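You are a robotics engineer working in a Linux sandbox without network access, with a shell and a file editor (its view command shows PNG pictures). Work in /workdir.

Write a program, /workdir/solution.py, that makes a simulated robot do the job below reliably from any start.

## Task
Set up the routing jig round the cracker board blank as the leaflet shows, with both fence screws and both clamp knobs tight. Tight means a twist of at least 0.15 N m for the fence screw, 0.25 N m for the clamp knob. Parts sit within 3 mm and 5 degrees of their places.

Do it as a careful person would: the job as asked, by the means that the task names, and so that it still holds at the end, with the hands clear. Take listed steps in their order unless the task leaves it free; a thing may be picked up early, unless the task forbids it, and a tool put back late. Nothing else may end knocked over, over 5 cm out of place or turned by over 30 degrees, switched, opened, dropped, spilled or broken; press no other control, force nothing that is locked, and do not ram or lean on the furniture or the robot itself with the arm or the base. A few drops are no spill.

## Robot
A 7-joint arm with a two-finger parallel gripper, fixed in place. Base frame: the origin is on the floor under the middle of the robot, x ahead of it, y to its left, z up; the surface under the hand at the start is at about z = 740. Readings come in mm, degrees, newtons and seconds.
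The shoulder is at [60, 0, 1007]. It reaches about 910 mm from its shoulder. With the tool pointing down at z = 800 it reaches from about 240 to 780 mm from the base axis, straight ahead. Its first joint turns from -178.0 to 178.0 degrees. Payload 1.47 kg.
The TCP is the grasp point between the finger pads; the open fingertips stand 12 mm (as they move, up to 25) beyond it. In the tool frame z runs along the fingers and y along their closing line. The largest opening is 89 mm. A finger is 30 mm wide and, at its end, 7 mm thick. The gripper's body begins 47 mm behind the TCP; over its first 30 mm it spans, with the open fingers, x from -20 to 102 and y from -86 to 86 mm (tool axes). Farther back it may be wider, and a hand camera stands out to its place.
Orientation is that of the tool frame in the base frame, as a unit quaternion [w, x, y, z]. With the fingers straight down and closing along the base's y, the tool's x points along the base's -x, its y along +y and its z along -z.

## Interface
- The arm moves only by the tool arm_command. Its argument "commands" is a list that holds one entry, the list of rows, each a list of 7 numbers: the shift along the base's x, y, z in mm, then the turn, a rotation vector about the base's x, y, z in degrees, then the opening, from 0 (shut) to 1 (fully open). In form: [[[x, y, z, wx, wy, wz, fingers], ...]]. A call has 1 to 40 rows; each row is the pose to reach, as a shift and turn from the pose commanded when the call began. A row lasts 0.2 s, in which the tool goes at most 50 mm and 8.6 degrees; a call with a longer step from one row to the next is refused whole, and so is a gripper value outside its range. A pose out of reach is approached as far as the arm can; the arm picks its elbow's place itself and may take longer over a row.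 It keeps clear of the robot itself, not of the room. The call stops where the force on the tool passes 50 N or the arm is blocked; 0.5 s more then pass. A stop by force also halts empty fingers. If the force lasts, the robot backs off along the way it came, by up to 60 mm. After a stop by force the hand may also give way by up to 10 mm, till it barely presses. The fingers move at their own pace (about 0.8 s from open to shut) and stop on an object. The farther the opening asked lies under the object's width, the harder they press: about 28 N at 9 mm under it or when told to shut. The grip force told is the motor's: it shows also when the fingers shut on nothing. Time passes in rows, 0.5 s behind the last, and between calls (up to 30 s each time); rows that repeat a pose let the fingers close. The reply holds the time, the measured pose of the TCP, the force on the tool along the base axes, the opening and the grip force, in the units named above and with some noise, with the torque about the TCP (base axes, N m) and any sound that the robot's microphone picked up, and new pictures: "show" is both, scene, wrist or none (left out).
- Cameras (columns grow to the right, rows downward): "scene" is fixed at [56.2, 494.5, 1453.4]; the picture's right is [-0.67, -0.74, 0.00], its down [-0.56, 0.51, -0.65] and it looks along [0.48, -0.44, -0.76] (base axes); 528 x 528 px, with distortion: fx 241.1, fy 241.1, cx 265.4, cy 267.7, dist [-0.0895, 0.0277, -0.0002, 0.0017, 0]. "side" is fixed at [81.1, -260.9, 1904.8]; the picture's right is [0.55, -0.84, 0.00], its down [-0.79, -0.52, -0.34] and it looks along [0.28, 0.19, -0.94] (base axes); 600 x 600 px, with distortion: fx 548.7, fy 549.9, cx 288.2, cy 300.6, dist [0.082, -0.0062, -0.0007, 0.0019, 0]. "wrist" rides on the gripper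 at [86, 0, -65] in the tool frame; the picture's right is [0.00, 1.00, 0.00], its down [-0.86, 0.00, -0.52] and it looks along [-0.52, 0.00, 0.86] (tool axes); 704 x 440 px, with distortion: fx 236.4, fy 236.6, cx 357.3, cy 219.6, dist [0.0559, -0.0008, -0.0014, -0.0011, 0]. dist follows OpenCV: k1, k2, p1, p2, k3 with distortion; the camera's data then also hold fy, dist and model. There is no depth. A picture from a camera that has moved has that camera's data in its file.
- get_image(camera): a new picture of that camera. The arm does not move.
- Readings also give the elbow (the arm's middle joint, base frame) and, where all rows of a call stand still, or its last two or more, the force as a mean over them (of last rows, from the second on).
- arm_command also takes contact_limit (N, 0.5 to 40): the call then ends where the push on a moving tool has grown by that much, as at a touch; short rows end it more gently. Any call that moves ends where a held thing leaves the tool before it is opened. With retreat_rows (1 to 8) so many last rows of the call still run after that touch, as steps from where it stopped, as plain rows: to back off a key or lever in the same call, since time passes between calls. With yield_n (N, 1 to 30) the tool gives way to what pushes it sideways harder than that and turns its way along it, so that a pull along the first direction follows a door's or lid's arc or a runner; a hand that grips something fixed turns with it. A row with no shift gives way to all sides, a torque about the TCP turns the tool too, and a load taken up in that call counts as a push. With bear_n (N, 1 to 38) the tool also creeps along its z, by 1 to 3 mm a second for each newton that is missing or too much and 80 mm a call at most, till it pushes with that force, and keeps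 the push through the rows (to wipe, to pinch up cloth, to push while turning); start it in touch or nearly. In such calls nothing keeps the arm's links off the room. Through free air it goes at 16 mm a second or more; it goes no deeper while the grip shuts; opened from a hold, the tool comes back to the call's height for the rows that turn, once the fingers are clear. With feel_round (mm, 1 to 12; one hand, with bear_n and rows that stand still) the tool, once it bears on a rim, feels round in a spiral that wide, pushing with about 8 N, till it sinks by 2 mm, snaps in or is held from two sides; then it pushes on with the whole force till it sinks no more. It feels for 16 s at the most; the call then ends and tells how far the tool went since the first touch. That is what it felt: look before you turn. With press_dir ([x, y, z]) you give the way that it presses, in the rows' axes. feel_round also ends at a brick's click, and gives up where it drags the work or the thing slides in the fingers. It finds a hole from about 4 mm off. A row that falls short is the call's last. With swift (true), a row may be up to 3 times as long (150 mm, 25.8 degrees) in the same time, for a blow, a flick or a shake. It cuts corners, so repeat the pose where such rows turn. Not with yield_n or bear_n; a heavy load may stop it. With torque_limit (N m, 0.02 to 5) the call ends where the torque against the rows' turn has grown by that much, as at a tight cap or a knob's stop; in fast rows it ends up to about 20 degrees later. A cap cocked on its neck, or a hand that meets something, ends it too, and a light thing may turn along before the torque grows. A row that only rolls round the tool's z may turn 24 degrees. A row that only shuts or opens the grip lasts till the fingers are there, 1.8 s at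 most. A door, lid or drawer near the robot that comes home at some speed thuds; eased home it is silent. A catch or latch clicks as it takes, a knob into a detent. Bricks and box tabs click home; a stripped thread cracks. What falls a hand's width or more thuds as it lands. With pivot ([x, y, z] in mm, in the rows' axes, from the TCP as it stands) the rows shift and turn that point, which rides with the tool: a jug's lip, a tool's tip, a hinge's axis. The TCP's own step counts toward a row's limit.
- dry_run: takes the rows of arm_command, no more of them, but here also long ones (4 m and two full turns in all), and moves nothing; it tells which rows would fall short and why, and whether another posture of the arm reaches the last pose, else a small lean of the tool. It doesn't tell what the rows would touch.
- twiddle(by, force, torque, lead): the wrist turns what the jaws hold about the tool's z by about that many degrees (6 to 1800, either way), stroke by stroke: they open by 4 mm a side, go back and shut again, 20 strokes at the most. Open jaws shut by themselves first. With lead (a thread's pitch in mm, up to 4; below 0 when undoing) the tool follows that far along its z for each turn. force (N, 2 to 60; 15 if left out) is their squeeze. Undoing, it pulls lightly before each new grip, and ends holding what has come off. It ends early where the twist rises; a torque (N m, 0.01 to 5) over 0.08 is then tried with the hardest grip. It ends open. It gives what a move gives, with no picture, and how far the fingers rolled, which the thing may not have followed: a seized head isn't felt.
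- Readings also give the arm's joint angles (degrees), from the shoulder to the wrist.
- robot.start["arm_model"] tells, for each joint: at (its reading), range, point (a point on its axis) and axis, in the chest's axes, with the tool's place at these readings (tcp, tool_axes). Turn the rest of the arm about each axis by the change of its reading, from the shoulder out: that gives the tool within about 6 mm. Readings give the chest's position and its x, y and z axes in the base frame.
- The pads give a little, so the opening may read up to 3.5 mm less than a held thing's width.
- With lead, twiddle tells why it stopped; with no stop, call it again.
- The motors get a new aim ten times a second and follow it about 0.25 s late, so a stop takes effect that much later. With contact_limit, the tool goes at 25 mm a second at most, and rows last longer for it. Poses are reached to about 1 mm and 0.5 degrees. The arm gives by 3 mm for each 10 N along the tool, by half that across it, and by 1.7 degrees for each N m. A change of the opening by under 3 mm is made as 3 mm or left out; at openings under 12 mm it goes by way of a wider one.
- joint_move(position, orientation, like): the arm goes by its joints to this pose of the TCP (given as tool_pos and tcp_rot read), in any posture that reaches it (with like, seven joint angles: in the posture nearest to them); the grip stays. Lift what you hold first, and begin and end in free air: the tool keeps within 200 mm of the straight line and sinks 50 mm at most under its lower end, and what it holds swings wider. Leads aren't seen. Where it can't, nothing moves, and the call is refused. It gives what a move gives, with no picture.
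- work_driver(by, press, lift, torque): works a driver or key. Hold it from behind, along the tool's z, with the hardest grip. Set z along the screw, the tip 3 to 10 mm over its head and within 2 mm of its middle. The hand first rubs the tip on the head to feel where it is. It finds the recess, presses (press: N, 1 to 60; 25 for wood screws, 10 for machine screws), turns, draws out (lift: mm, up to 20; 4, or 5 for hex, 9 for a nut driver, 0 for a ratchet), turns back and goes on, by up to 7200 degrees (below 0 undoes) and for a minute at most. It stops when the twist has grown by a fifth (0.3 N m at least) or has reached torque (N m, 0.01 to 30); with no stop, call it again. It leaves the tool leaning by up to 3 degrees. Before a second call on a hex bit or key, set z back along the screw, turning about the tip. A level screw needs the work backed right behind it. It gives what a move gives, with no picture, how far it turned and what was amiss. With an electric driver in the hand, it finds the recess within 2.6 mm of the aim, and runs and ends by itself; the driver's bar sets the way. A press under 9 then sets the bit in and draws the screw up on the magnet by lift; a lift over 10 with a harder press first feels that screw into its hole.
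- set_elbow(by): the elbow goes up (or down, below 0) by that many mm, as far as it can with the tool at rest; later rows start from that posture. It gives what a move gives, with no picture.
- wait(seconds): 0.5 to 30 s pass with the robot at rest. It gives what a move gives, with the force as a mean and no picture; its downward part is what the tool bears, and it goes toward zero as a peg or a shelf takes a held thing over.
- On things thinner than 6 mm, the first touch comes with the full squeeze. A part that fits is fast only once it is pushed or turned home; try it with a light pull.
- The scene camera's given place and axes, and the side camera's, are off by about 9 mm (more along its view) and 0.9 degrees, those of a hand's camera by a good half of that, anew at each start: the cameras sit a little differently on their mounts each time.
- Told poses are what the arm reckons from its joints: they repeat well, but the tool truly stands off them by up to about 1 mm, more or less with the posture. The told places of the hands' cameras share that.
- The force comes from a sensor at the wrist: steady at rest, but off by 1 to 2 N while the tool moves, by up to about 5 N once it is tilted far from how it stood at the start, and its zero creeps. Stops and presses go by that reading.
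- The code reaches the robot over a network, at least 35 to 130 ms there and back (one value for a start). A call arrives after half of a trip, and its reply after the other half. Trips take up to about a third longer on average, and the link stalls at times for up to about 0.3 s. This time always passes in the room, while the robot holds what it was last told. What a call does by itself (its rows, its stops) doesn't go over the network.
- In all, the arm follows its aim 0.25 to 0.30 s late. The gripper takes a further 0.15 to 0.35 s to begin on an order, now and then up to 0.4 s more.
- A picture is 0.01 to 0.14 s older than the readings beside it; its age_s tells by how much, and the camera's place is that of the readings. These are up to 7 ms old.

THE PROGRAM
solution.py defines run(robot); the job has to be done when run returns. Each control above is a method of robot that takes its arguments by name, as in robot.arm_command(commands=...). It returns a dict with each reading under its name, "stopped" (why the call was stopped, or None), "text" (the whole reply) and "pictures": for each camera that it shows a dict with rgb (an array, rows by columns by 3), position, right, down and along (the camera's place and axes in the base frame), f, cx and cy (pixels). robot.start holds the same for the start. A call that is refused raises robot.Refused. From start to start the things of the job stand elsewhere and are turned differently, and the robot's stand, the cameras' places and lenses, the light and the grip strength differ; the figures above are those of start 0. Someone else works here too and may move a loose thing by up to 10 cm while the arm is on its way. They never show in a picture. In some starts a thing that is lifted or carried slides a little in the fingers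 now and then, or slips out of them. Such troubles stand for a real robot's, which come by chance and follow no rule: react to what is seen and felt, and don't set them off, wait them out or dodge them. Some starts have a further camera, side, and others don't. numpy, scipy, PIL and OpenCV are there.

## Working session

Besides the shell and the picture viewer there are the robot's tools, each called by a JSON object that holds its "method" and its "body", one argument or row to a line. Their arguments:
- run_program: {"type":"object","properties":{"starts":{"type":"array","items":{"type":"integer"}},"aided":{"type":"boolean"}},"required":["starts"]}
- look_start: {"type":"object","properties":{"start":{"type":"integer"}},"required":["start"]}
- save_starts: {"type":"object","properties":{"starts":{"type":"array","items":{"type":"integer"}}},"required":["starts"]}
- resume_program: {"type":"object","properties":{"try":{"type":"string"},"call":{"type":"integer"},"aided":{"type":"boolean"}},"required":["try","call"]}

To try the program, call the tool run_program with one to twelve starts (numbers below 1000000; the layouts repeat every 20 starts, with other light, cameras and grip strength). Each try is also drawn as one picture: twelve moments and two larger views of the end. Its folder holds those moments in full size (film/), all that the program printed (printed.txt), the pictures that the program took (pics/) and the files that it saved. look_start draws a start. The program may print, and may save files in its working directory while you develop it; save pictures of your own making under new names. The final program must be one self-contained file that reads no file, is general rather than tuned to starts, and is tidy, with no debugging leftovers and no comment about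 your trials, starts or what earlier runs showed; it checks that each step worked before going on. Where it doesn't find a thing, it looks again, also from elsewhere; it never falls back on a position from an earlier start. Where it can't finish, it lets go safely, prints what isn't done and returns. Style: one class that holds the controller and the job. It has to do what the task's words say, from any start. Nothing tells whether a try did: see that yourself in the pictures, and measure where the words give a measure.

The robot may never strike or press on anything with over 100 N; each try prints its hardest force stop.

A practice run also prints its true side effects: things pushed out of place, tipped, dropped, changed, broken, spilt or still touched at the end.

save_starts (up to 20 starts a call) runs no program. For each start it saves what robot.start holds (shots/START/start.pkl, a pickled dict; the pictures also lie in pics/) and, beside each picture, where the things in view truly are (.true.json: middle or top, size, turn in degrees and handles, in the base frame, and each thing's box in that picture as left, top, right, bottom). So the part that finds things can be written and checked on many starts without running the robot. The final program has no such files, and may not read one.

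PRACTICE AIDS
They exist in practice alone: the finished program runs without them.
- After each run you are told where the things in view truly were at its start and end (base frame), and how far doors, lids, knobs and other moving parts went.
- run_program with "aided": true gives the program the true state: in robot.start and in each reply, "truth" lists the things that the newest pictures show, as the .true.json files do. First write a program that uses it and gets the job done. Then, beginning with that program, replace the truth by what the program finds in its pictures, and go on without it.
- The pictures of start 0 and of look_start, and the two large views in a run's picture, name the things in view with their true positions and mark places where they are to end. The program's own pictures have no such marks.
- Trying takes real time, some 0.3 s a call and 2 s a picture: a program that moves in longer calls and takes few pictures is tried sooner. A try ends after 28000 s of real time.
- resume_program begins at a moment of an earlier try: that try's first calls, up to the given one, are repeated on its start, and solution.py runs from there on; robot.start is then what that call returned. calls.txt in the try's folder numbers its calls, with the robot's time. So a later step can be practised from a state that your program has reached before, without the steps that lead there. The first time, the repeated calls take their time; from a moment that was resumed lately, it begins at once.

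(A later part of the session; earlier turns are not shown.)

```bash
cd /workdir; sed -n 296,770p dev/jig.py
```

```text
        return self.cache["edges", kind]

    def underside(self, kind, R):
        """How far a part's lowest point lies under its middle."""
        return -(self.edges(kind)[:, :3] @ R[2]).min()

    @staticmethod
    def tip(width):
        """How far the fingertips stand beyond the TCP."""
        return np.sqrt(55 ** 2 - (width / 2 - 8.5) ** 2) - 30

    def finger_boxes(self, width):
        tip, half = self.tip(width), width / 2
        links = ((15, half, half + 7.5, tip - 18, tip), (15, half, half + 15, tip - 40, tip - 18),
                 (17, half, half + 22, tip - 49, tip - 40), (18, half, half + 33, tip - 67, tip - 49),
                 (20, 0, half + 42, -95, -44))
        return [((-x, x), (side * y0, side * y1), (z0, z1)) for x, y0, y1, z0, z1 in links for side in (1, -1)]

    def hand(self, width):
        """Points on the hand in the tool's frame, each with the room that it should keep."""
        key = "hand", round(width)
        if key not in self.cache:
            boxes = self.finger_boxes(round(width)) + [
                ((-22, 22), (-52, 52), (-77, -47)), ((-38, 38), (-52, 52), (-150, -77)),
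                ((20, 103), (-25, 25), (-110, -47)), ((-50, 50), (-50, 50), (-300, -150))]
            steps = (4, 4, 6, 6, 7, 7, 9, 9, 9, 9, 9, 10, 9, 25)
            rooms = (0, 0, 1.5, 1.5, 2.5, 2.5, 4, 4, 4, 4, 4, 6, 6, 15)
            rows = []
            for box, step, room in zip(boxes, steps, rooms):
                axes = [np.linspace(a, b, int(abs(b - a) / step) + 2) for a, b in box]
                grid = np.stack(np.meshgrid(*axes), -1).reshape(-1, 3)
                skin = grid[(abs(grid[:, :, None] - np.array(box)) < 1e-6).any((1, 2))]
                rows.append(np.c_[skin, np.full(len(skin), room)])
            self.cache[key] = np.vstack(rows)
        return self.cache[key]

    def room(self, p, R, width, things, load=None):
        """The least spare room between the hand, with its load, and the things."""
        body = self.hand(width)
        if load is not None:
            points = load.p + self.solid(load.kind)[::7] @ load.R.T
            body = np.vstack([body, np.c_[points, np.zeros(len(points))]])
        points, least = p + body[:, :3] @ R.T, 50.0
        middle = p - 60 * R[:, 2]
        for thing in things:
            if self.distance(thing, middle) < 260:
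                least = min(least, (self.distance(thing, points) - body[:, 3]).min())
        return least

    def top(self, part):
        return part.p[2] + self.underside(part.kind, -part.R)

    def rise_over(self, part, p, R, width):
        """How far the hand has to rise from a pose to stand well clear above a part."""
        return max(self.top(part) + 22 - (p + self.hand(width)[:, :3] @ R.T)[:, 2].min(), 30)

    def on_jig(self, x, y, z=0.0):
        return self.jig.p + self.jig.R @ (x, y, z)

    # ------------------------------------------------------------------ the arm

    def note(self, reply):
        self.reply = reply
        self.p = np.array(reply["tool_pos"], float)
        self.R = Rotation.from_quat(np.roll(reply["tcp_rot"], -1)).as_matrix()
        self.joints = np.array(reply["joint angles"], float)
        self.width = reply["width"]
        self.force = np.array(reply["wrist_force"], float)
        return reply

    def forward(self, joints):
        """The tool's pose and Jacobian at these joint angles."""
        turns = Rotation.from_rotvec(self.arm.axes * (joints - self.arm.at)[:, None], degrees=True)
        R, shift, axes, points = np.eye(3), np.zeros(3), [], []
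        for axis, point, step in zip(self.arm.axes, self.arm.points, turns.as_matrix()):
            axes.append(R @ axis)
            points.append(R @ point + shift)
            shift, R = shift + R @ (point - step @ point), R @ step
        p, axes = R @ self.arm.tcp + shift, np.array(axes)
        return p, R @ self.arm.R, np.vstack([np.cross(axes, p - points).T, 200 * axes.T])

    @staticmethod
    def attitude(yaw, tilt):
        """The tool pointing down with its camera toward yaw; a tilt above 0 lowers the camera."""
        return turn("z", yaw) @ turn("y", tilt) @ DOWNWARD

    @staticmethod
    def tilted(across, tilt):
        """The tool pointing down with its fingers closing along a line, and tilted about that line."""
        ahead = np.cross(across, UP) / np.linalg.norm(across[:2])
        return np.column_stack([ahead, across, np.cross(ahead, across)]) @ turn("y", tilt) @ DOWNWARD

    def wrist_turn(self, p, R):
        """The tool's yaw, counted from the direction in which the arm reaches out."""
        return wrap(bearing(R[:, 1]) + 90 - bearing(p - self.shoulder))

    def inverse(self, p, R):
        """The joint angles for a pose with the elbow up, or None if it is out of easy reach."""
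        joints = np.array([bearing(p - self.shoulder), 0, 0, 110, 0, 70, -self.wrist_turn(p, R)])
        free = [0, 1, 3, 4, 5, 6]
        for _ in range(15):
            at, axes, jacobian = self.forward(joints)
            error = np.r_[p - at, 200 * np.radians(rotvec(R @ axes.T))]
            if np.linalg.norm(error) < 0.5:
                low = self.arm.range[:, 0] + (10, 10, 0, 24, 10, 103, 20)
                high = self.arm.range[:, 1] - (10, 10, 0, 9, 10, 10, 20)
                return joints if ((low < joints) & (joints < high)).all() else None
            jacobian = jacobian[:, free]
            step = np.degrees(np.linalg.solve(jacobian.T @ jacobian + 25 * np.eye(6), jacobian.T @ error))
            joints[free] += step * min(1, 30 / abs(step).max())
        return None

    def follow(self, poses, **options):
        """Runs through poses, one to a row; tells whether the last one was reached."""
        size = 40 if "contact_limit" in options else 20
        for first in range(0, len(poses), size):
            part = poses[first:first + size]
            rows = [[float(n) for n in (*(p - self.p), *rotvec(R @ self.R.T), self.opening)] for p, R in part]
            self.note(self.robot.arm_command(commands=[rows], **options))
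            if self.reply["stopped"] or np.linalg.norm(self.p - part[-1][0]) > 4:
                return False
        return True

    def line(self, start, end, step):
        """Poses along a straight line, with the wrist turning the way that its joint allows."""
        (p0, R0), (p1, R1) = start, end
        yaw0, yaw1 = (bearing(p - self.shoulder) + self.wrist_turn(p, R) for p, R in (start, end))
        if np.linalg.norm(rotvec(R1 @ R0.T)) < 20:
            yaw1 = yaw0 + wrap(yaw1 - yaw0)
        rest = turn("z", -yaw0) @ R0
        lean = rotvec(turn("z", -yaw1) @ R1 @ rest.T)
        count = int(max(np.linalg.norm(p1 - p0) / step, np.hypot(yaw1 - yaw0, np.linalg.norm(lean)) / 7)) + 1
        return [(p0 + f * (p1 - p0), turn("z", yaw0 + f * (yaw1 - yaw0))
                 @ Rotation.from_rotvec(f * lean, degrees=True).as_matrix() @ rest)
                for f in np.arange(1, count + 1) / count]

    def glide(self, p, R=None, step=25.0, **options):
        return self.follow(self.line((self.p, self.R), (p, self.R if R is None else R), step), **options)

    def settle(self, p, R):
        """Goes to a nearby pose as exactly as the arm can."""
        for _ in range(4):
            if np.linalg.norm(self.p - p) < 0.3 and np.linalg.norm(rotvec(R @ self.R.T)) < 0.25:
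                break
            self.follow(self.line((self.p, self.R), (p, R), 15) + [(p, R)])

    def feel(self, p, R, force=4.0, step=1.5):
        """Creeps to a pose, or till it touches something; tells how far short it stopped."""
        self.glide(p, R, step, contact_limit=force)
        return np.linalg.norm(self.p - p)

    def grip(self, width):
        self.opening = float(np.clip(width / FULL_OPENING, 0, 1))
        self.follow([(self.p, self.R)] * 2)

    def overhead(self):
        """A pose high over the jig."""
        return self.on_jig(0, -60, 260), self.attitude(bearing(self.jig.p - self.shoulder), 0)

    def routes(self, p, R):
        """Ways to a pose by the joints, round or over what is in the way, as poses and postures."""
        things = self.things + self.floors
        need = min(12.0, self.room(self.p, self.R, self.width, things, self.held) - 2,
                   self.room(p, R, self.width, things, self.held) - 2)

        def lifted(at, axes, lift):
            inward = (self.shoulder - at) * (1, 1, 0)
            inward *= ramp(np.linalg.norm(inward), 420, 600) / 700
            return [(at + lift * (UP + inward), axes)] if lift else []

        def free(first, last):
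            shares = np.linspace(0, 1, int(abs(last - first).max() / 3) + 2)
            poses = (self.forward(first + f * (last - first))[:2] for f in shares)
            return all(self.room(*pose, self.width, things, self.held) >= need for pose in poses)

        detours = [[]] if self.jig is None else [[], [self.overhead()]]
        lifts = (0, 0), (60, 0), (0, 60), (60, 60), (130, 130), (0, 130), (220, 220)
        for detour, (leave, arrive) in itertools.product(detours, lifts):
            poses = lifted(self.p, self.R, leave) + detour + lifted(p, R, arrive) + [(p, R)]
            postures = [self.inverse(*pose) for pose in poses]
            if all(joints is not None for joints in postures) and all(
                    map(free, [self.joints] + postures, postures)):
                yield zip(poses, postures)

    def fly(self, p, R, untangle=True):
        """Goes to a pose by the joints; tells whether it did."""
        if self.inverse(p, R) is None:
            return False
        for route in itertools.islice(self.routes(p, R), 4):
            try:
                for (at, axes), joints in route:
                    quaternion = np.roll(Rotation.from_matrix(axes).as_quat(), 1)
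                    self.note(self.robot.joint_move(position=at.tolist(), orientation=quaternion.tolist(),
                                                    like=joints.tolist()))
                    if self.reply["stopped"]:
                        return False
                return True
            except self.robot.Refused:
                continue
        posture = self.inverse(self.p, self.R)
        if untangle and self.jig is not None and (posture is None or abs(posture - self.joints).max() > 20):
            self.traverse(*self.overhead())
            return self.fly(p, R, False)
        return False

    def traverse(self, p, R):
        """Goes to a pose along straight lines, no higher than it has to; tells whether it did."""
        things = self.things + self.floors
        start = self.p, self.R
        need = min(12.0, self.room(*start, self.width, things, self.held) - 1,
                   self.room(p, R, self.width, things, self.held) - 1)
        abreast = self.on_jig(0.8 * self.jig.R[:, 0] @ (self.p - self.jig.p), -30)
        for height, detour in itertools.product(np.arange(0, 200, 12) + max(self.p[2], p[2]), (False, True)):
            corners = [(np.r_[self.p[:2], height], self.R), (np.r_[p[:2], height], R), (p, R)]
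            if detour:
                corners.insert(1, (np.r_[abreast[:2], height], self.R))
            poses = sum((self.line(a, b, 30) for a, b in zip([start] + corners, corners)), [])
            if all(self.room(*pose, self.width, things, self.held) >= need for pose in poses) and all(
                    np.linalg.norm(at - 247 * axes[:, 2] - self.shoulder) < 722 for at, axes in poses):
                return self.follow(poses)
        return False

    def carry(self, p, R):
        """Takes the held part to a pose; tells whether it is there and still held."""
        return self.holding() and (self.traverse(p, R) or self.holding() and self.fly(p, R)) and self.holding()

    def holding(self):
        return self.held is not None and self.width > 0.6 * self.gripped

    # ------------------------------------------------------------------ pictures

    def snap(self):
        """A picture from the hand camera with what is needed to measure in it."""
        reply = self.note(self.robot.arm_command(commands=[[[0, 0, 0, 0, 0, 0, self.opening]]], show="wrist"))
        picture = reply["pictures"]["wrist"]
        view = Record(rgb=np.array(picture["rgb"], np.uint8), p=self.p, R=self.R, width=self.width,
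                      told_eye=np.array(picture["position"], float),
                      told_axes=np.array([picture[axis] for axis in ("right", "down", "along")], float),
                      f=np.array([picture["f"], picture["fy"]]), centre=np.array([picture["cx"], picture["cy"]]),
                      dist=np.array(picture["dist"], float))
        self.aim(view)
        if self.cast is not None:
            self.prepare(view)
        return view

    def aim(self, view):
        view.eye = view.told_eye + self.mount[:3] @ view.told_axes
        view.axes = Rotation.from_rotvec(self.mount[3:], degrees=True).as_matrix() @ view.told_axes

    @staticmethod
    def project(view, points):
        local = (points - view.eye) @ view.axes.T
        flat = np.clip(local[..., :2] / np.maximum(local[..., 2:], 1e-3), -2.2, 2.2)
        x, y = flat[..., 0], flat[..., 1]
        k1, k2, p1, p2, k3 = view.dist
        r2 = x * x + y * y
        gain = 1 + r2 * (k1 + r2 * (k2 + r2 * k3))
        return np.stack([x * gain + 2 * p1 * x * y + p2 * (r2 + 2 * x * x),
                         y * gain + 2 * p2 * x * y + p1 * (r2 + 2 * y * y)], -1) * view.f + view.centre

    @staticmethod
    def in_picture(view, pixels):
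        return ((pixels > 4) & (pixels < np.array(view.rgb.shape[1::-1]) - 5)).all(-1)

    @staticmethod
    def plane(middle, R, half_length, half_width, cell):
        x, y = np.meshgrid(np.arange(-half_length, half_length + 1e-6, cell),
                           np.arange(-half_width, half_width + 1e-6, cell))
        return middle + np.stack([x, y, 0 * x], -1) @ R.T

    def prepare(self, view):
        """Adds the colour maps to a view, and the mask of what the fingers leave open."""
        rgb = view.rgb.astype(np.float32)
        logs = np.log(cv2.GaussianBlur(rgb, (0, 0), 0.7) + 6)
        red, blue = (logs[..., i] - logs[..., 1] - cast for i, cast in zip((0, 2), self.cast.tolist()))

        def near(r, b, zero, one):
            return ramp(np.hypot(red - r, blue - b), zero, one)

        def spread(image):
            small = cv2.resize(image, None, fx=0.25, fy=0.25, interpolation=cv2.INTER_AREA)
            return cv2.resize(cv2.GaussianBlur(small, (0, 0), 7), image.shape[::-1])

        green, wood = near(-0.18, 0.14, 0.08, 0.04), near(0.05, -0.07, 0.15, 0.09)
        grey, greyish = near(-0.12, 0.22, 0.24, 0.14), near(-0.12, 0.22, 0.38, 0.28)
        ground = np.maximum(green, wood) + 1e-3
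        light = logs[..., 1] - spread(logs[..., 1] * ground) / spread(ground)
        gleam = ramp(light, 0.1, 0.25) * ramp(blue + 2 * red, -0.15, -0.25) * ramp(blue, 0.12, 0.05)
        tints = {
            "green": green,
            "paper": grey,
            "dark": np.maximum(grey * ramp(light, -0.3, -0.55), greyish * ramp(light, -0.5, -0.8)),
            "white": grey * ramp(light, -0.4, -0.2) * ramp(red, -0.24, -0.19)
            * np.maximum(ramp(red + blue, -0.01, 0.05), ramp(light, 0.12, 0.25)),
            "blue": ramp(blue - red, 0.45, 0.62),
            "red": ramp(red + 0.6 * blue, 0.42, 0.52),
            "brass": np.maximum(ramp(blue + 1.2 * red, -0.15, -0.3), gleam) * ramp(red, 0.45, 0.35),
            "beech": near(0.23, -0.1, 0.13, 0.07),
            "ply": wood * ramp(light, -0.3, -0.1),
            "brown": near(0.17, -0.2, 0.25, 0.15) * ramp(light, -0.05, -0.25),
            "orange": ramp(red, 0.16, 0.26) * ramp(blue + 0.7 * red, 0.32, 0.2)
            * np.maximum(ramp(light, -0.9, -0.6), ramp(red - blue, 0.7, 1.0)),
        }
        view.tints = {name: np.uint8(255 * tint + 0.5) for name, tint in tints.items()}
        view.smooth = np.uint16(64 * cv2.GaussianBlur(rgb, (0, 0), 0.6))
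        mask = np.zeros(view.rgb.shape[:2], np.uint8)
        mask[1:-25, 1:-1] = 1
        for box in self.finger_boxes(view.width):
            corners = self.project(view, view.p + np.array(list(itertools.product(*box))) @ view.R.T)
            cv2.fillConvexPoly(mask, cv2.convexHull(corners.round().astype(np.int32)), 0)
        view.open = cv2.erode(mask, np.ones((5, 5)))

    def view_pose(self, target, yaw, tilt, distance, raised=0.0):
        """The tool's pose that shows a target at a distance, raised above the picture's middle."""
        R = self.attitude(yaw, tilt)
        sight = R @ turn("y", raised - 31) @ UP
        return Record(p=target - distance * sight - R @ (86, 0, -65), R=R, sight=sight, distance=distance)

    def look_at(self, target, count, wide=False, ignore=None):
        """Pictures of a place from directions that tell its position well."""
        self.grip(0)
        distances = (230, 270, 320) if wide else (170, 205, 250, 310)
        options, out = [], bearing(target - self.shoulder)
        screens = [thing for thing in self.things if thing is not ignore]
        for yaw, tilt, raised in itertools.product(range(-120, 121, 30), (0, -20, -40), (4, 22)):
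            for distance in distances:
                pose = self.view_pose(target, out + yaw, tilt, distance, raised)
                if pose.p[2] > self.jig.p[2] + 85 and self.room(pose.p, pose.R, 0, self.things) > 14:
                    pose.joints = self.inverse(pose.p, pose.R)
                    ray = target - np.arange(25, 140, 5)[:, None] * pose.sight
                    hidden = any(self.distance(thing, ray).min() < 6 for thing in screens)
                    pose.weight = (0.1 if hidden else 1.0) * (1 + tilt / 150 - raised / 100) * (200 / distance) ** 2
                    options += [] if pose.joints is None else [pose]
                    break

        def doubt(poses):
            known = sum(pose.weight * (np.eye(3) - np.outer(pose.sight, pose.sight)) for pose in poses)
            return np.trace(np.linalg.inv(known + 0.02 * np.eye(3)))

        def way(pose):
            return abs(pose.joints - self.joints).max()

        views, taken = [], []
        while options and len(views) < count:
            chosen = []
            while len(chosen) < min(count - len(views), len(options)):
                chosen.append(min((pose for pose in options if not any(pose is c for c in chosen)),
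                                  key=lambda pose: doubt(taken + chosen + [pose]) * (1 + way(pose) / 2000)))
            pose = min(chosen, key=way)
            options = [other for other in options if other is not pose]
            if self.fly(pose.p, pose.R):
                taken.append(pose)
                views.append(self.snap())
        return views

    # ------------------------------------------------------------------ the base

    def dark_spots(self, view, grid):
        """How much each cell of a 2 mm grid looks like a hole."""
        pixels = self.project(view, grid)
        grey = cv2.GaussianBlur(np.log(sample(view.rgb.mean(2), pixels) + 8), (0, 0), 0.8)
        spots = cv2.morphologyEx(grey, cv2.MORPH_BLACKHAT, cv2.getStructuringElement(cv2.MORPH_ELLIPSE, (11, 11)))
        return cv2.GaussianBlur(spots * self.in_picture(view, pixels), (0, 0), 1.2)

    def match_base(self, view, height):
        """How many of the base's holes a view shows in their pattern, and the base's pose."""
        grid = self.plane(np.r_[view.eye[:2], height], np.eye(3), 520, 520, 2)
        dark = self.dark_spots(view, grid)
        peaks = (dark == ndimage.maximum_filter(dark, 9)) & (dark > 0.25)
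        spots = grid[peaks][np.argsort(-dark[peaks])[:150]] @ (1, 1j, 0)
        holes, best = BASE_HOLES @ (1, 1j, 0), (0.0, None)
        for a, b in ((3, 4), (0, 1), (2, 4)):
            turns = (spots[None] - spots[:, None]) / (holes[b] - holes[a])
            for i, j in np.argwhere(abs(abs(turns) - 1) < 0.07):
                middle = spots[i] - turns[i, j] * holes[a]
                misses = abs((middle + turns[i, j] * holes)[:, None] - spots).min(1)
                count = np.exp(-(misses / 5) ** 2).sum()
                if count > best[0]:
                    R = turn("z", np.angle(turns[i, j], deg=True))
                    best = count, self.thing("base", (middle.real, middle.imag, height), R)
        return best

    def find_base(self):
        """Looks down on the table from high up till the base shows."""
        self.grip(0)
        height, out = self.shoulder[2] - 247, bearing(self.p - self.shoulder)
        best = 0.0, None
        for reach, side in itertools.product((340, 460), sorted((-15, 15, 45, -45), key=lambda a: abs(a - out))):
            p = self.shoulder + turn("z", side) @ (reach, 0, 75)
            if self.fly(p, self.attitude(side, -25)):
                best = max(best, self.match_base(self.snap(), height), key=lambda match: match[0])
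            if best[0] > 6.2:
                break
        if best[0] < 5.2:
            raise Stuck("the jig's base was not found")
        self.place_base(best[1])

    def place_base(self, base):
        self.jig = base
        self.floors = [base, self.thing("table", base.p, base.R)]
        self.things = [self.thing(kind, base.p, base.R) for kind in ("fittings", "beside the table")]

    def hole_pixel(self, view, middle, radius, search):
        """Where a hole of the base, expected about there, lies in a view; None if it is unclear."""
        grid = self.plane(middle, np.eye(3), search + 10, search + 10, 0.5)
        pixels = self.project(view, grid)
        if not self.in_picture(view, pixels).all():
            return None
        grey = np.float32(view.rgb[..., 2] if radius > 6 else view.rgb.mean(2))
        patch = np.log(sample(grey, pixels) + 8)
        blob = (cv2.GaussianBlur(patch, (0, 0), 6) - cv2.GaussianBlur(patch, (0, 0), 12))[20:-20, 20:-20]
        middle = grid[20:-20, 20:-20].reshape(-1, 3)[blob.argmin()].copy()
        angles = np.linspace(0, 2 * np.pi, 48, endpoint=False)
        spokes = np.c_[np.cos(angles), np.sin(angles), 0 * angles]
        for span in (3, 1.5, 1.5):
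            radii = radius + np.arange(-span, span, 0.1)
            profiles = sample(grey, self.project(view, middle + spokes[:, None] * radii[:, None]), cv2.INTER_CUBIC)
            rim = radii[ndimage.gaussian_filter1d(profiles, 4, axis=1, order=1, mode="nearest").argmax(1)]
            fit = least_squares(lambda x: x[2] + spokes[:, :2] @ x[:2] - rim, [0, 0, radius],
                                loss="cauchy", f_scale=0.2)
            middle[:2] += fit.x[:2]
        sharp = np.percentile(abs(fit.fun), 80) < 0.4 and abs(fit.x[2] - radius) < 1
        return self.project(view, middle) if sharp else None

    def pattern_shift(self, view):
        """By how much the base's holes appear displaced in a view."""
        dark = np.minimum(self.dark_spots(view, self.plane(self.jig.p, self.jig.R, 260, 110, 2)), 0.7)
        votes = sum(dark[round(35 + y / 2):, round(110 + x / 2):][:41, :41] for x, y, _ in BASE_HOLES)
        row, column = np.unravel_index(ndimage.gaussian_filter(votes, 1).argmax(), votes.shape)
        return self.jig.R @ (2 * column - 40, 2 * row - 40, 0)

    def calibrate(self):
        """Measures the base's pose and the camera's mount together, on the base's holes."""
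        views, away = [], bearing(self.jig.R[:, 1])
        for x, yaw, tilt in ((-90, -110, 0), (110, -80, 18), (-100, -50, -30), (0, -25, 15), (0, 0, -15),
                             (100, 50, -30), (0, 70, -40), (-110, 80, 18), (90, 110, 0)):
            pose = self.view_pose(self.on_jig(x, -15), away + yaw, tilt, 250, 5)
            if self.fly(pose.p, pose.R):
                views.append(self.snap())

        def holes(x):
            return x[6:9] + BASE_HOLES @ turn("z", x[9]).T

        def misses(x):
            self.mount = x[:6]
            for view in views:
                self.aim(view)
            places = holes(x)
            return np.ravel([self.project(view, places[i]) - pixel for view, i, pixel in seen])

        x = np.r_[self.mount, self.jig.p, bearing(self.jig.R[:, 0])]
        for search in (5, 2):
            seen = [(view, i, self.hole_pixel(view, hole, BASE_HOLE_RADII[i], search)) for view in views
                    for i, hole in enumerate(holes(x) + (self.pattern_shift(view) if search > 2 else 0))]
            seen = [entry for entry in seen if entry[2] is not None]
            if len(seen) < 12:
                raise Stuck("the base's holes were not seen well enough")
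            x = least_squares(misses, x, loss="soft_l1", f_scale=0.3).x
            error = np.median(abs(misses(x)))
        if error > 0.6:
            raise Stuck("the hand camera could not be calibrated")
        self.place_base(self.thing("base", x[6:9], turn("z", x[9])))
        colours = []
        for view in views:
            pixels = self.project(view, self.plane(self.jig.p, self.jig.R, 130, 40, 10))
            colours.append(sample(view.rgb, pixels)[self.in_picture(view, pixels) & (pixels[..., 1] < 250)])
        colours = np.vstack(colours)
        logs = np.log(colours[colours[:, 0] <= max(235, np.percentile(colours[:, 0], 10))] + 6)
        self.cast = np.median(logs[:, ::2] - logs[:, 1:2], 0)
        for view in views:
            self.prepare(view)
        return views

    # ------------------------------------------------------------------ finding parts
```

```bash
cd /workdir; sed -n 836,1132p dev/jig.py
```

```text
            guesses += [self.thing(kind, guess.p, turn("z", 180) @ guess.R) for guess in guesses]
        return guesses

    def visible_edges(self, part, view, screens):
        """The edge points of a part that a view shows, and which of them are its silhouette."""
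        edges = self.edges(part.kind)
        points = part.p + edges[:, :3] @ part.R.T
        sight = view.eye - points
        sight /= np.linalg.norm(sight, axis=1, keepdims=True)
        first, second = (((edges[:, i:i + 3] @ part.R.T) * sight).sum(1) > 0 for i in (6, 9))
        silhouette = first != second
        keep = np.nonzero(silhouette | (first & (edges[:, 12] > 0)))[0]
        keep = keep[sample(view.open, self.project(view, points[keep])[None])[0] > 0]
        rays = points[keep, None] + sight[keep, None] * np.geomspace(1, 110, 60 if part.kind == "key" else 18)[:, None]
        clear = np.ones(len(keep), bool)
        for thing in [part] + screens if len(keep) else []:
            clear &= self.distance(thing, rays).min(1) > -0.25
        return edges[keep[clear]], silhouette[keep[clear]]

    def in_line(self, thing, view, points):
        """Which points a view shows on a small thing or just beside it."""
        sight = (points - view.eye) / np.linalg.norm(points - view.eye, axis=1, keepdims=True)
        depths = (sight @ (thing.p - view.eye))[:, None] + np.arange(-24, 25, 3)
        return self.distance(thing, view.eye + sight[:, None] * depths[..., None]).min(1) < 2

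    def probe_edges(self, part, view, edges, silhouette, reach, twins):
        """Seeks each edge point's edge in the picture, within about reach; not on twins of the same colour."""
        points = part.p + edges[:, :3] @ part.R.T
        pixel = np.linalg.norm(view.eye - points, axis=1) / view.f[0]
        across = np.cross(view.eye - points, edges[:, 3:6] @ part.R.T)
        outward = (across * ((edges[:, 6:9] + edges[:, 9:12]) @ part.R.T)).sum(1)
        across *= (np.where(outward < 0, -1, 1) / (np.linalg.norm(across, axis=1) + 1e-9))[:, None]
        half = int(2 * reach / pixel.mean()) + 7
        steps = np.arange(-half, half + 1) / 2
        start = self.project(view, points)
        stride = self.project(view, points + across * pixel[:, None]) - start
        lines = start[:, None] + stride[:, None] * steps[:, None]
        colour = sample(view.smooth, lines, cv2.INTER_CUBIC) / 64
        tint = sample(view.tints[LOOKS[part.kind].tint], lines) / 255
        strength = np.linalg.norm(colour[:, 4:-2] - colour[:, 2:-4], axis=2) / (colour[:, 3:-3].mean(2) + 60)
        outer = silhouette & (edges[:, 13] == 0)
        merit = np.sqrt(strength) * np.where(outer[:, None], np.clip(0.4 + tint[:, :-6] - tint[:, 6:], 0.05, 1), 0.5)
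        merit *= np.exp(-0.5 * (steps[3:-3] * pixel[:, None] / reach) ** 2)
        peak = (strength[:, 1:-1] >= strength[:, :-2]) & (strength[:, 1:-1] > strength[:, 2:])
        row, best = np.arange(len(points)), (merit[:, 1:-1] * peak).argmax(1)
        a, b, c = (strength[row, best + i] for i in range(3))
        offset = steps[best + 4] + 0.25 * np.clip((a - c) / np.minimum(a - 2 * b + c, -1e-6), -1, 1)
        trust = ramp(b, 0.015, 0.06) * peak[row, best]
        for twin in twins:
            trust *= ~self.in_line(twin, view, points)
        inside, outside = (colour[row, best + 4 + i].max(1) + 10 for i in (-3, 3))
        darker = ramp(np.log(outside / inside), 0.1, 0.4)
        return points, across, offset * pixel, trust, pixel, tint[:, half - 5], darker, silhouette

    def refine(self, guess, views, reaches=(5, 4, 3, 2, 1.5, 1.2), slack=(8, 8, 8, 12, 12, 12), frame=None):
        """Fits a part's edges to the views; slack is how far it may shift and turn in a frame."""
        part = self.thing(guess.kind, guess.p, guess.R)
        extent = SHAPES[part.kind][0][2][2] + 70
        screens = [thing for thing in self.things + self.floors
                   if thing is not guess and self.distance(thing, part.p) < extent]
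        twins = [thing for thing in screens if thing.kind != part.kind and thing.kind in SCANNED
                 and LOOKS[thing.kind].tint == LOOKS[part.kind].tint]
        axes = np.kron(np.eye(2), np.eye(3) if frame is None else frame)
        stiffness = axes @ np.diag(1 / np.r_[slack[:3], np.radians(slack[3:])] ** 2) @ axes.T
        for index, reach in enumerate(reaches):
            if index % 2 == 0:
                seen = [(view, *self.visible_edges(part, view, screens)) for view in views]
                seen = [entry for entry in seen if entry[2].sum() > 8]
            if not seen:
                return part
            found = zip(*(self.probe_edges(part, *entry, reach, twins) for entry in seen))
            points, across, offset, trust, pixel, tint, darker, silhouette = map(np.concatenate, found)
            lever = np.c_[across, np.cross(points - part.p, across)]
            drift = np.r_[part.p - guess.p, np.radians(rotvec(part.R @ guess.R.T))]
            step = np.zeros(6)
            for _ in range(4):
                weight = trust / pixel ** 2 / (1 + ((offset - lever @ step) / (0.35 * reach)) ** 2)
                step = np.linalg.solve(lever.T @ (lever * weight[:, None]) + stiffness,
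                                       lever.T @ (weight * offset) - stiffness @ drift)
            part.p, part.R = part.p + step[:3], Rotation.from_rotvec(step[3:]).as_matrix() @ part.R
        agreement = trust * np.exp(-((offset - lever @ step) / (0.4 + 0.6 * pixel)) ** 2)
        outline = part.p + self.edges(part.kind)[::5, :3] @ part.R.T
        sunk = -min(self.distance(floor, outline).min() for floor in self.floors)
        afloat = min(self.distance(thing, outline).min() for thing in self.floors + screens)
        shown = ramp(silhouette.sum() / min(len(views), 3), 5, 25) * min(len(seen) / min(len(views), 2), 1)
        plausible = shown * ramp(sunk, 9, 5) * ramp(afloat, 22, 15)
        if part.kind == "screw" and is_lying(part):  # a narrow shadow looks much the same, but its edges are soft
            plausible *= ramp(darker[silhouette].mean(), 0.3, 0.75)
        coloured = min(tint[silhouette].mean() * (1.6 if part.kind == "key" else 1), 1)  # its shaft is bare
        part.score = agreement[silhouette].mean() * np.sqrt(coloured) * plausible
        part.evidence = (agreement - 0.5).sum()
        return part

    @staticmethod
    def at_rest(part):
        """The nearest turn in which a part can rest on level ground."""
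        tilt, hinge = slope(part.R[:, 2]), np.cross(UP, part.R[:, 2]) + 1e-9
        rest = min(LOOKS[part.kind].rests, key=lambda angle: abs(angle - tilt))
        return rotation((rest - tilt) * hinge / np.linalg.norm(hinge)) @ part.R

    def tumbled_keys(self, views, middle):
        """Rough poses of a hex key that lies anyhow near a place: first its handle, then its shaft."""
        layer = self.plane(np.r_[middle[:2], self.jig.p[2]], np.eye(3), 66, 66, 3)
        grid = np.vstack([layer + height * UP for height in range(LEVELS[0], 100, 3)])
        body = grid[self.tint_map(views, "orange", grid) > 0.75]
        if len(body) < 200:
            return []
        centre = body.mean(0)
        R = Rotation.align_vectors(np.linalg.svd(body - centre, full_matrices=False)[2][0], (1, 0, 0))[0]
        turns = np.array([R.as_matrix() @ turn("yx", (pitch, roll))
                          for roll in range(0, 360, 3) for pitch in range(-12, 13, 3)])
        shafts = centre - turns[:, None, :, 2] * np.arange(15, KEY_LENGTH, 2)[:, None]
        steel = sum(self.tint_map(views, tint, shafts[:, 4:]).mean(1) for tint in ("dark", "white"))
        votes = steel + self.tint_map(views, "orange", shafts[:, :3]).mean(1)
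        votes = (votes * (shafts[:, -1, 2] > self.jig.p[2] + LEVELS[0] - 5)).reshape(120, -1)
        peaks = np.flatnonzero(votes == ndimage.maximum_filter(votes, 17, mode="wrap"))
        return [self.thing("key", centre, turns[i]) for i in peaks[np.argsort(-votes.ravel()[peaks])[:3]]]

    def second_guesses(self, fit, views):
        """Other poses for a thing that may be propped up, or lie another way round than it was fitted."""
        if fit.kind == "key" and fit.score < 0.8:
            return self.tumbled_keys(views, fit.p)
        if not (is_lying(fit) and 0.3 < fit.score < 0.66):
            return []
        hinge = np.cross(UP, fit.R[:, 2]) / np.linalg.norm(fit.R[:2, 2])
        return [self.thing(fit.kind, fit.p + 2 * UP, rotation(pitch * hinge) @ fit.R)
                for pitch in (25, -25, 155, 180, 205)]

    def right_way_up(self, fit, views):
        """A standing peg or post with its shank at that end of its head for which more edges speak."""
        if fit.kind not in ("peg", "post") or abs(fit.R[2, 2]) < 0.9 or fit.score < DOUBTFUL:
            return fit
        middle = fit.p + sum(SHAPES[fit.kind][0][:2]) * fit.R[:, 2]
        flipped = self.refine(self.thing(fit.kind, middle, fit.R @ DOWNWARD), views)
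        return max(fit, flipped, key=lambda one: one.evidence - 3 * one.R[2, 2] if one.score > 0 else -np.inf)

    def measure(self, guess, views):
        """Fits a thing freely, and then as resting on a level surface if it nearly does."""
        free = self.right_way_up(self.refine(guess, views), views)
        others = [self.refine(other, views) for other in self.second_guesses(free, views)]
        free = max([free] + others, key=lambda fit: fit.score)
        R = self.at_rest(free)
        play = 2.3 if is_long(free.kind) else 6 if free.kind == "key" else 16
        if free.score < DOUBTFUL or angle_between(R, free.R) > play:
            return free
        p = free.p + (free.R - R)[:, 2] * np.mean(SHAPES[free.kind][0][:2])  # its head is seen best, and stays
        rise = min(self.jig.p[2] + np.array(LEVELS) + self.underside(free.kind, R) - p[2], key=abs)
        level = abs(rise) < 4
        rested = self.refine(self.thing(free.kind, p + level * rise * UP, R), views, (2, 1.5, 1.2),
                             (8, 8, 0.02 if level else 8, 0.02, 0.02, 12))
        return rested if rested.score > (0.75 if level else 0.9) * free.score else free

    def overlaps(self, part, other):
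        if part.kind == other.kind and np.linalg.norm(part.p - other.p) < 14:
            return True
        points = part.p + self.solid(part.kind)[::11] @ part.R.T
        return (self.distance(other, points) < (-1 if other.kind in LOOKS else -3)).mean() > 0.12

    @staticmethod
    def merit(thing):
        """Which of two overlapping fits is believed: a knob's lobes look like screws, a board's grain like much."""
        return thing.score + 0.4 * ((thing.kind == "knob" or is_long(thing.kind)) and thing.score > 0.35)

    def within(self, p, middle, span):
        return (abs((p - middle) @ self.jig.R)[..., :2] <= span).all(-1)

    def over_base(self, p):
        return self.within(p, self.jig.p, SHAPES["base"][0][2][2:4])

    def scan(self, views, middle, span, kinds):
        """Brings what is known of the loose things within a span of a place up to date."""
        seated = [thing.kind for thing in self.things if thing.seated]
        levels = LEVELS[:3 + ("fence" in seated) + ("template" in seated)]
        for kind in kinds:
            count = LOOKS[kind].count - seated.count(kind)
            if count == 0:
                continue
            old = [thing for thing in self.loose(kind) if self.within(thing.p, middle, span)]
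            self.forget(*old)
            fits = [self.measure(guess, views) for guess in old + self.propose(kind, views, middle, span, levels)]
            for thing in old:
                thing.score, thing.fresh = min(0.85 * thing.score, SURE), False
            for fit in sorted(fits + old, key=lambda fit: -fit.score):
                if (fit.score < DOUBTFUL or not self.within(fit.p, self.jig.p, TABLE_SPAN)
                        or sum(thing.score > fit.score and self.within(thing.p, middle, span)
                               for thing in self.loose(kind)) >= count):
                    continue
                rivals = [thing for thing in self.things + self.floors if self.overlaps(fit, thing)]
                if all(rival.kind in SCANNED and not rival.seated and self.merit(rival) < self.merit(fit)
                       for rival in rivals):
                    self.forget(*rivals)
                    self.things.append(fit)
            self.forget(*(thing for thing in self.loose(kind)[count:]
                          if thing.score < SURE or self.within(thing.p, middle, span)))
            if kind == "key" and self.homes is None:
                self.note_holder()

    def note_holder(self):
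        """Books the holder under a hex key that stands upright on a parts board."""
        board = self.jig.p[2] + LEVELS[1]
        for key in self.loose("key")[:1]:
            upright = slope(key.R[:, 2]) < 15 and abs(key.p[2] - KEY_LENGTH - board) < 8
            if upright and key.fresh and not self.over_base(key.p):
                holder = self.thing("key holder", np.r_[key.p[:2], board], self.at_rest(key))
                self.forget(*self.loose("key holder"))
                self.forget(*(socket for socket in self.loose("socket") if self.overlaps(socket, holder)))
                self.things.append(holder)

    def loose(self, kind):
        """The things of a kind that are not in their seats, the surest first."""
        return sorted((thing for thing in self.things if thing.kind == kind and not thing.seated),
                      key=lambda thing: -thing.score)

    def forget(self, *gone):
        self.things = [thing for thing in self.things if not any(thing is other for other in gone)]

    def table_views(self, places, distances):
        views = []
        for x, y in places:
            target = self.on_jig(x, y, -10)
            out = bearing(target - self.shoulder)
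            for distance, tilt, yaw in itertools.product(distances, (-20, -35, -50, 0), (0, 60, -60)):
                pose = self.view_pose(target, out + yaw, tilt, distance)
                if self.room(pose.p, pose.R, 0, self.things) > 14 and self.fly(pose.p, pose.R):
                    views.append(self.snap())
                    break
        return views

    def survey(self, views):
        """Finds the leaflet, the parts boards and all that lies on the table."""
        feet = self.propose("leaflet foot", views, self.on_jig(0, 215), (150, 100), [-20])
        feet = [foot for foot in feet if abs(wrap(bearing(foot.R[:, 0]) - bearing(self.jig.R[:, 0]), 180)) < 25]
        foot = feet[0] if feet else self.thing("leaflet foot", self.on_jig(0, 145, -20), self.jig.R)
        facing = foot.R * np.sign(foot.R[:, 1] @ self.jig.R[:, 1]) ** np.array([1, 1, 0])
        self.things.append(self.thing("leaflet", foot.p - 12 * facing[:, 1], facing @ turn("x", -27)))
        places = [(230, -150), (460, -130), (460, 30), (280, 30), (-250, -130), (-470, -100), (-420, 70)]
        views = views + self.table_views(places, (335,))
        for side in (-1, 1):
            grid = self.plane(self.on_jig(side * 410, 20, -11), self.jig.R, 190, 260, 2)
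            green = np.uint8(self.tint_map(views, "green", grid) > 0.6)
            green = cv2.morphologyEx(green, cv2.MORPH_OPEN, np.ones((4, 4)))
            if green.sum() > 500:
                middle, size, yaw = cv2.minAreaRect(grid[green > 0][:, :2].astype(np.float32))
                self.floors.append(self.thing("board", (*middle, self.jig.p[2]), turn("z", yaw),
                                              [(-40, -11, slab(size[0] + 8, size[1] + 8))]))
        self.scan(views, self.on_jig(0, 10), (600, 250), SCANNED)

    def search_table(self, kind, closely):
        """Looks the whole table over again for a part that is missing."""
        self.grip(0)
        xs, ys = (range(-480, 481, 160), (-170, -40, 110)) if closely else ((-440, -150, 150, 440), (-130, 60))
        places = [(x, y) for i, x in enumerate(xs) for y in ys[::1 - 2 * (i % 2)]]
        views = self.table_views(places, (260, 330) if closely else (330, 380))
        self.scan(views, self.on_jig(0, 30), (600, 270), SCANNED if not closely else [kind])

    def inspect(self, part):
        """Measures a part closely where it is thought to be; None if it is not seen there."""
        small = not is_long(part.kind)
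        views = self.look_at(part.p, 3, not small, part)
        if len(views) < 2:
            return None
        crowded = small and not self.over_base(part.p)
        neighbours = [kind for kind in SCANNED if not is_long(kind)]
        self.scan(views, part.p, (70, 70), neighbours if crowded else [part.kind])
        found = [thing for thing in self.loose(part.kind)
                 if thing.fresh and thing.score >= SURE and np.linalg.norm(thing.p - part.p) < 30]
        if found:
            return min(found, key=lambda thing: np.linalg.norm(thing.p - part.p))
        self.forget(part)
        self.scan(views, part.p, (160, 160), [part.kind])
        return None

    def find(self, kind, near=None, avoid=()):
        """A loose part of a kind, measured closely; the one nearest to a place if that is given."""
        def tried(thing):
            return sum(np.linalg.norm(thing.p - p) < 12 for other, p in self.dead_ends if other == kind)

        def rank(thing):
            return (any(np.linalg.norm(thing.p - p) < 12 for p in avoid), tried(thing), thing.score < SURE,
                    np.linalg.norm(thing.p - (self.jig.p if near is None else near)))

        for search in range(4):
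            if search:
                self.forget(*self.loose(kind))
                self.search_table(kind, closely=search > 1)
                self.dead_ends = [entry for entry in self.dead_ends if entry[0] != kind]
            for _ in range(5):
                sighting = min((thing for thing in self.loose(kind) if tried(thing) < 2), key=rank, default=None)
                if sighting is None:
                    break
                part = self.inspect(sighting)
                if part is not None:
                    return part
                self.dead_ends.append((kind, sighting.p))
        raise Stuck(f"no loose {kind} was found")

    # ------------------------------------------------------------------ planning a move
```

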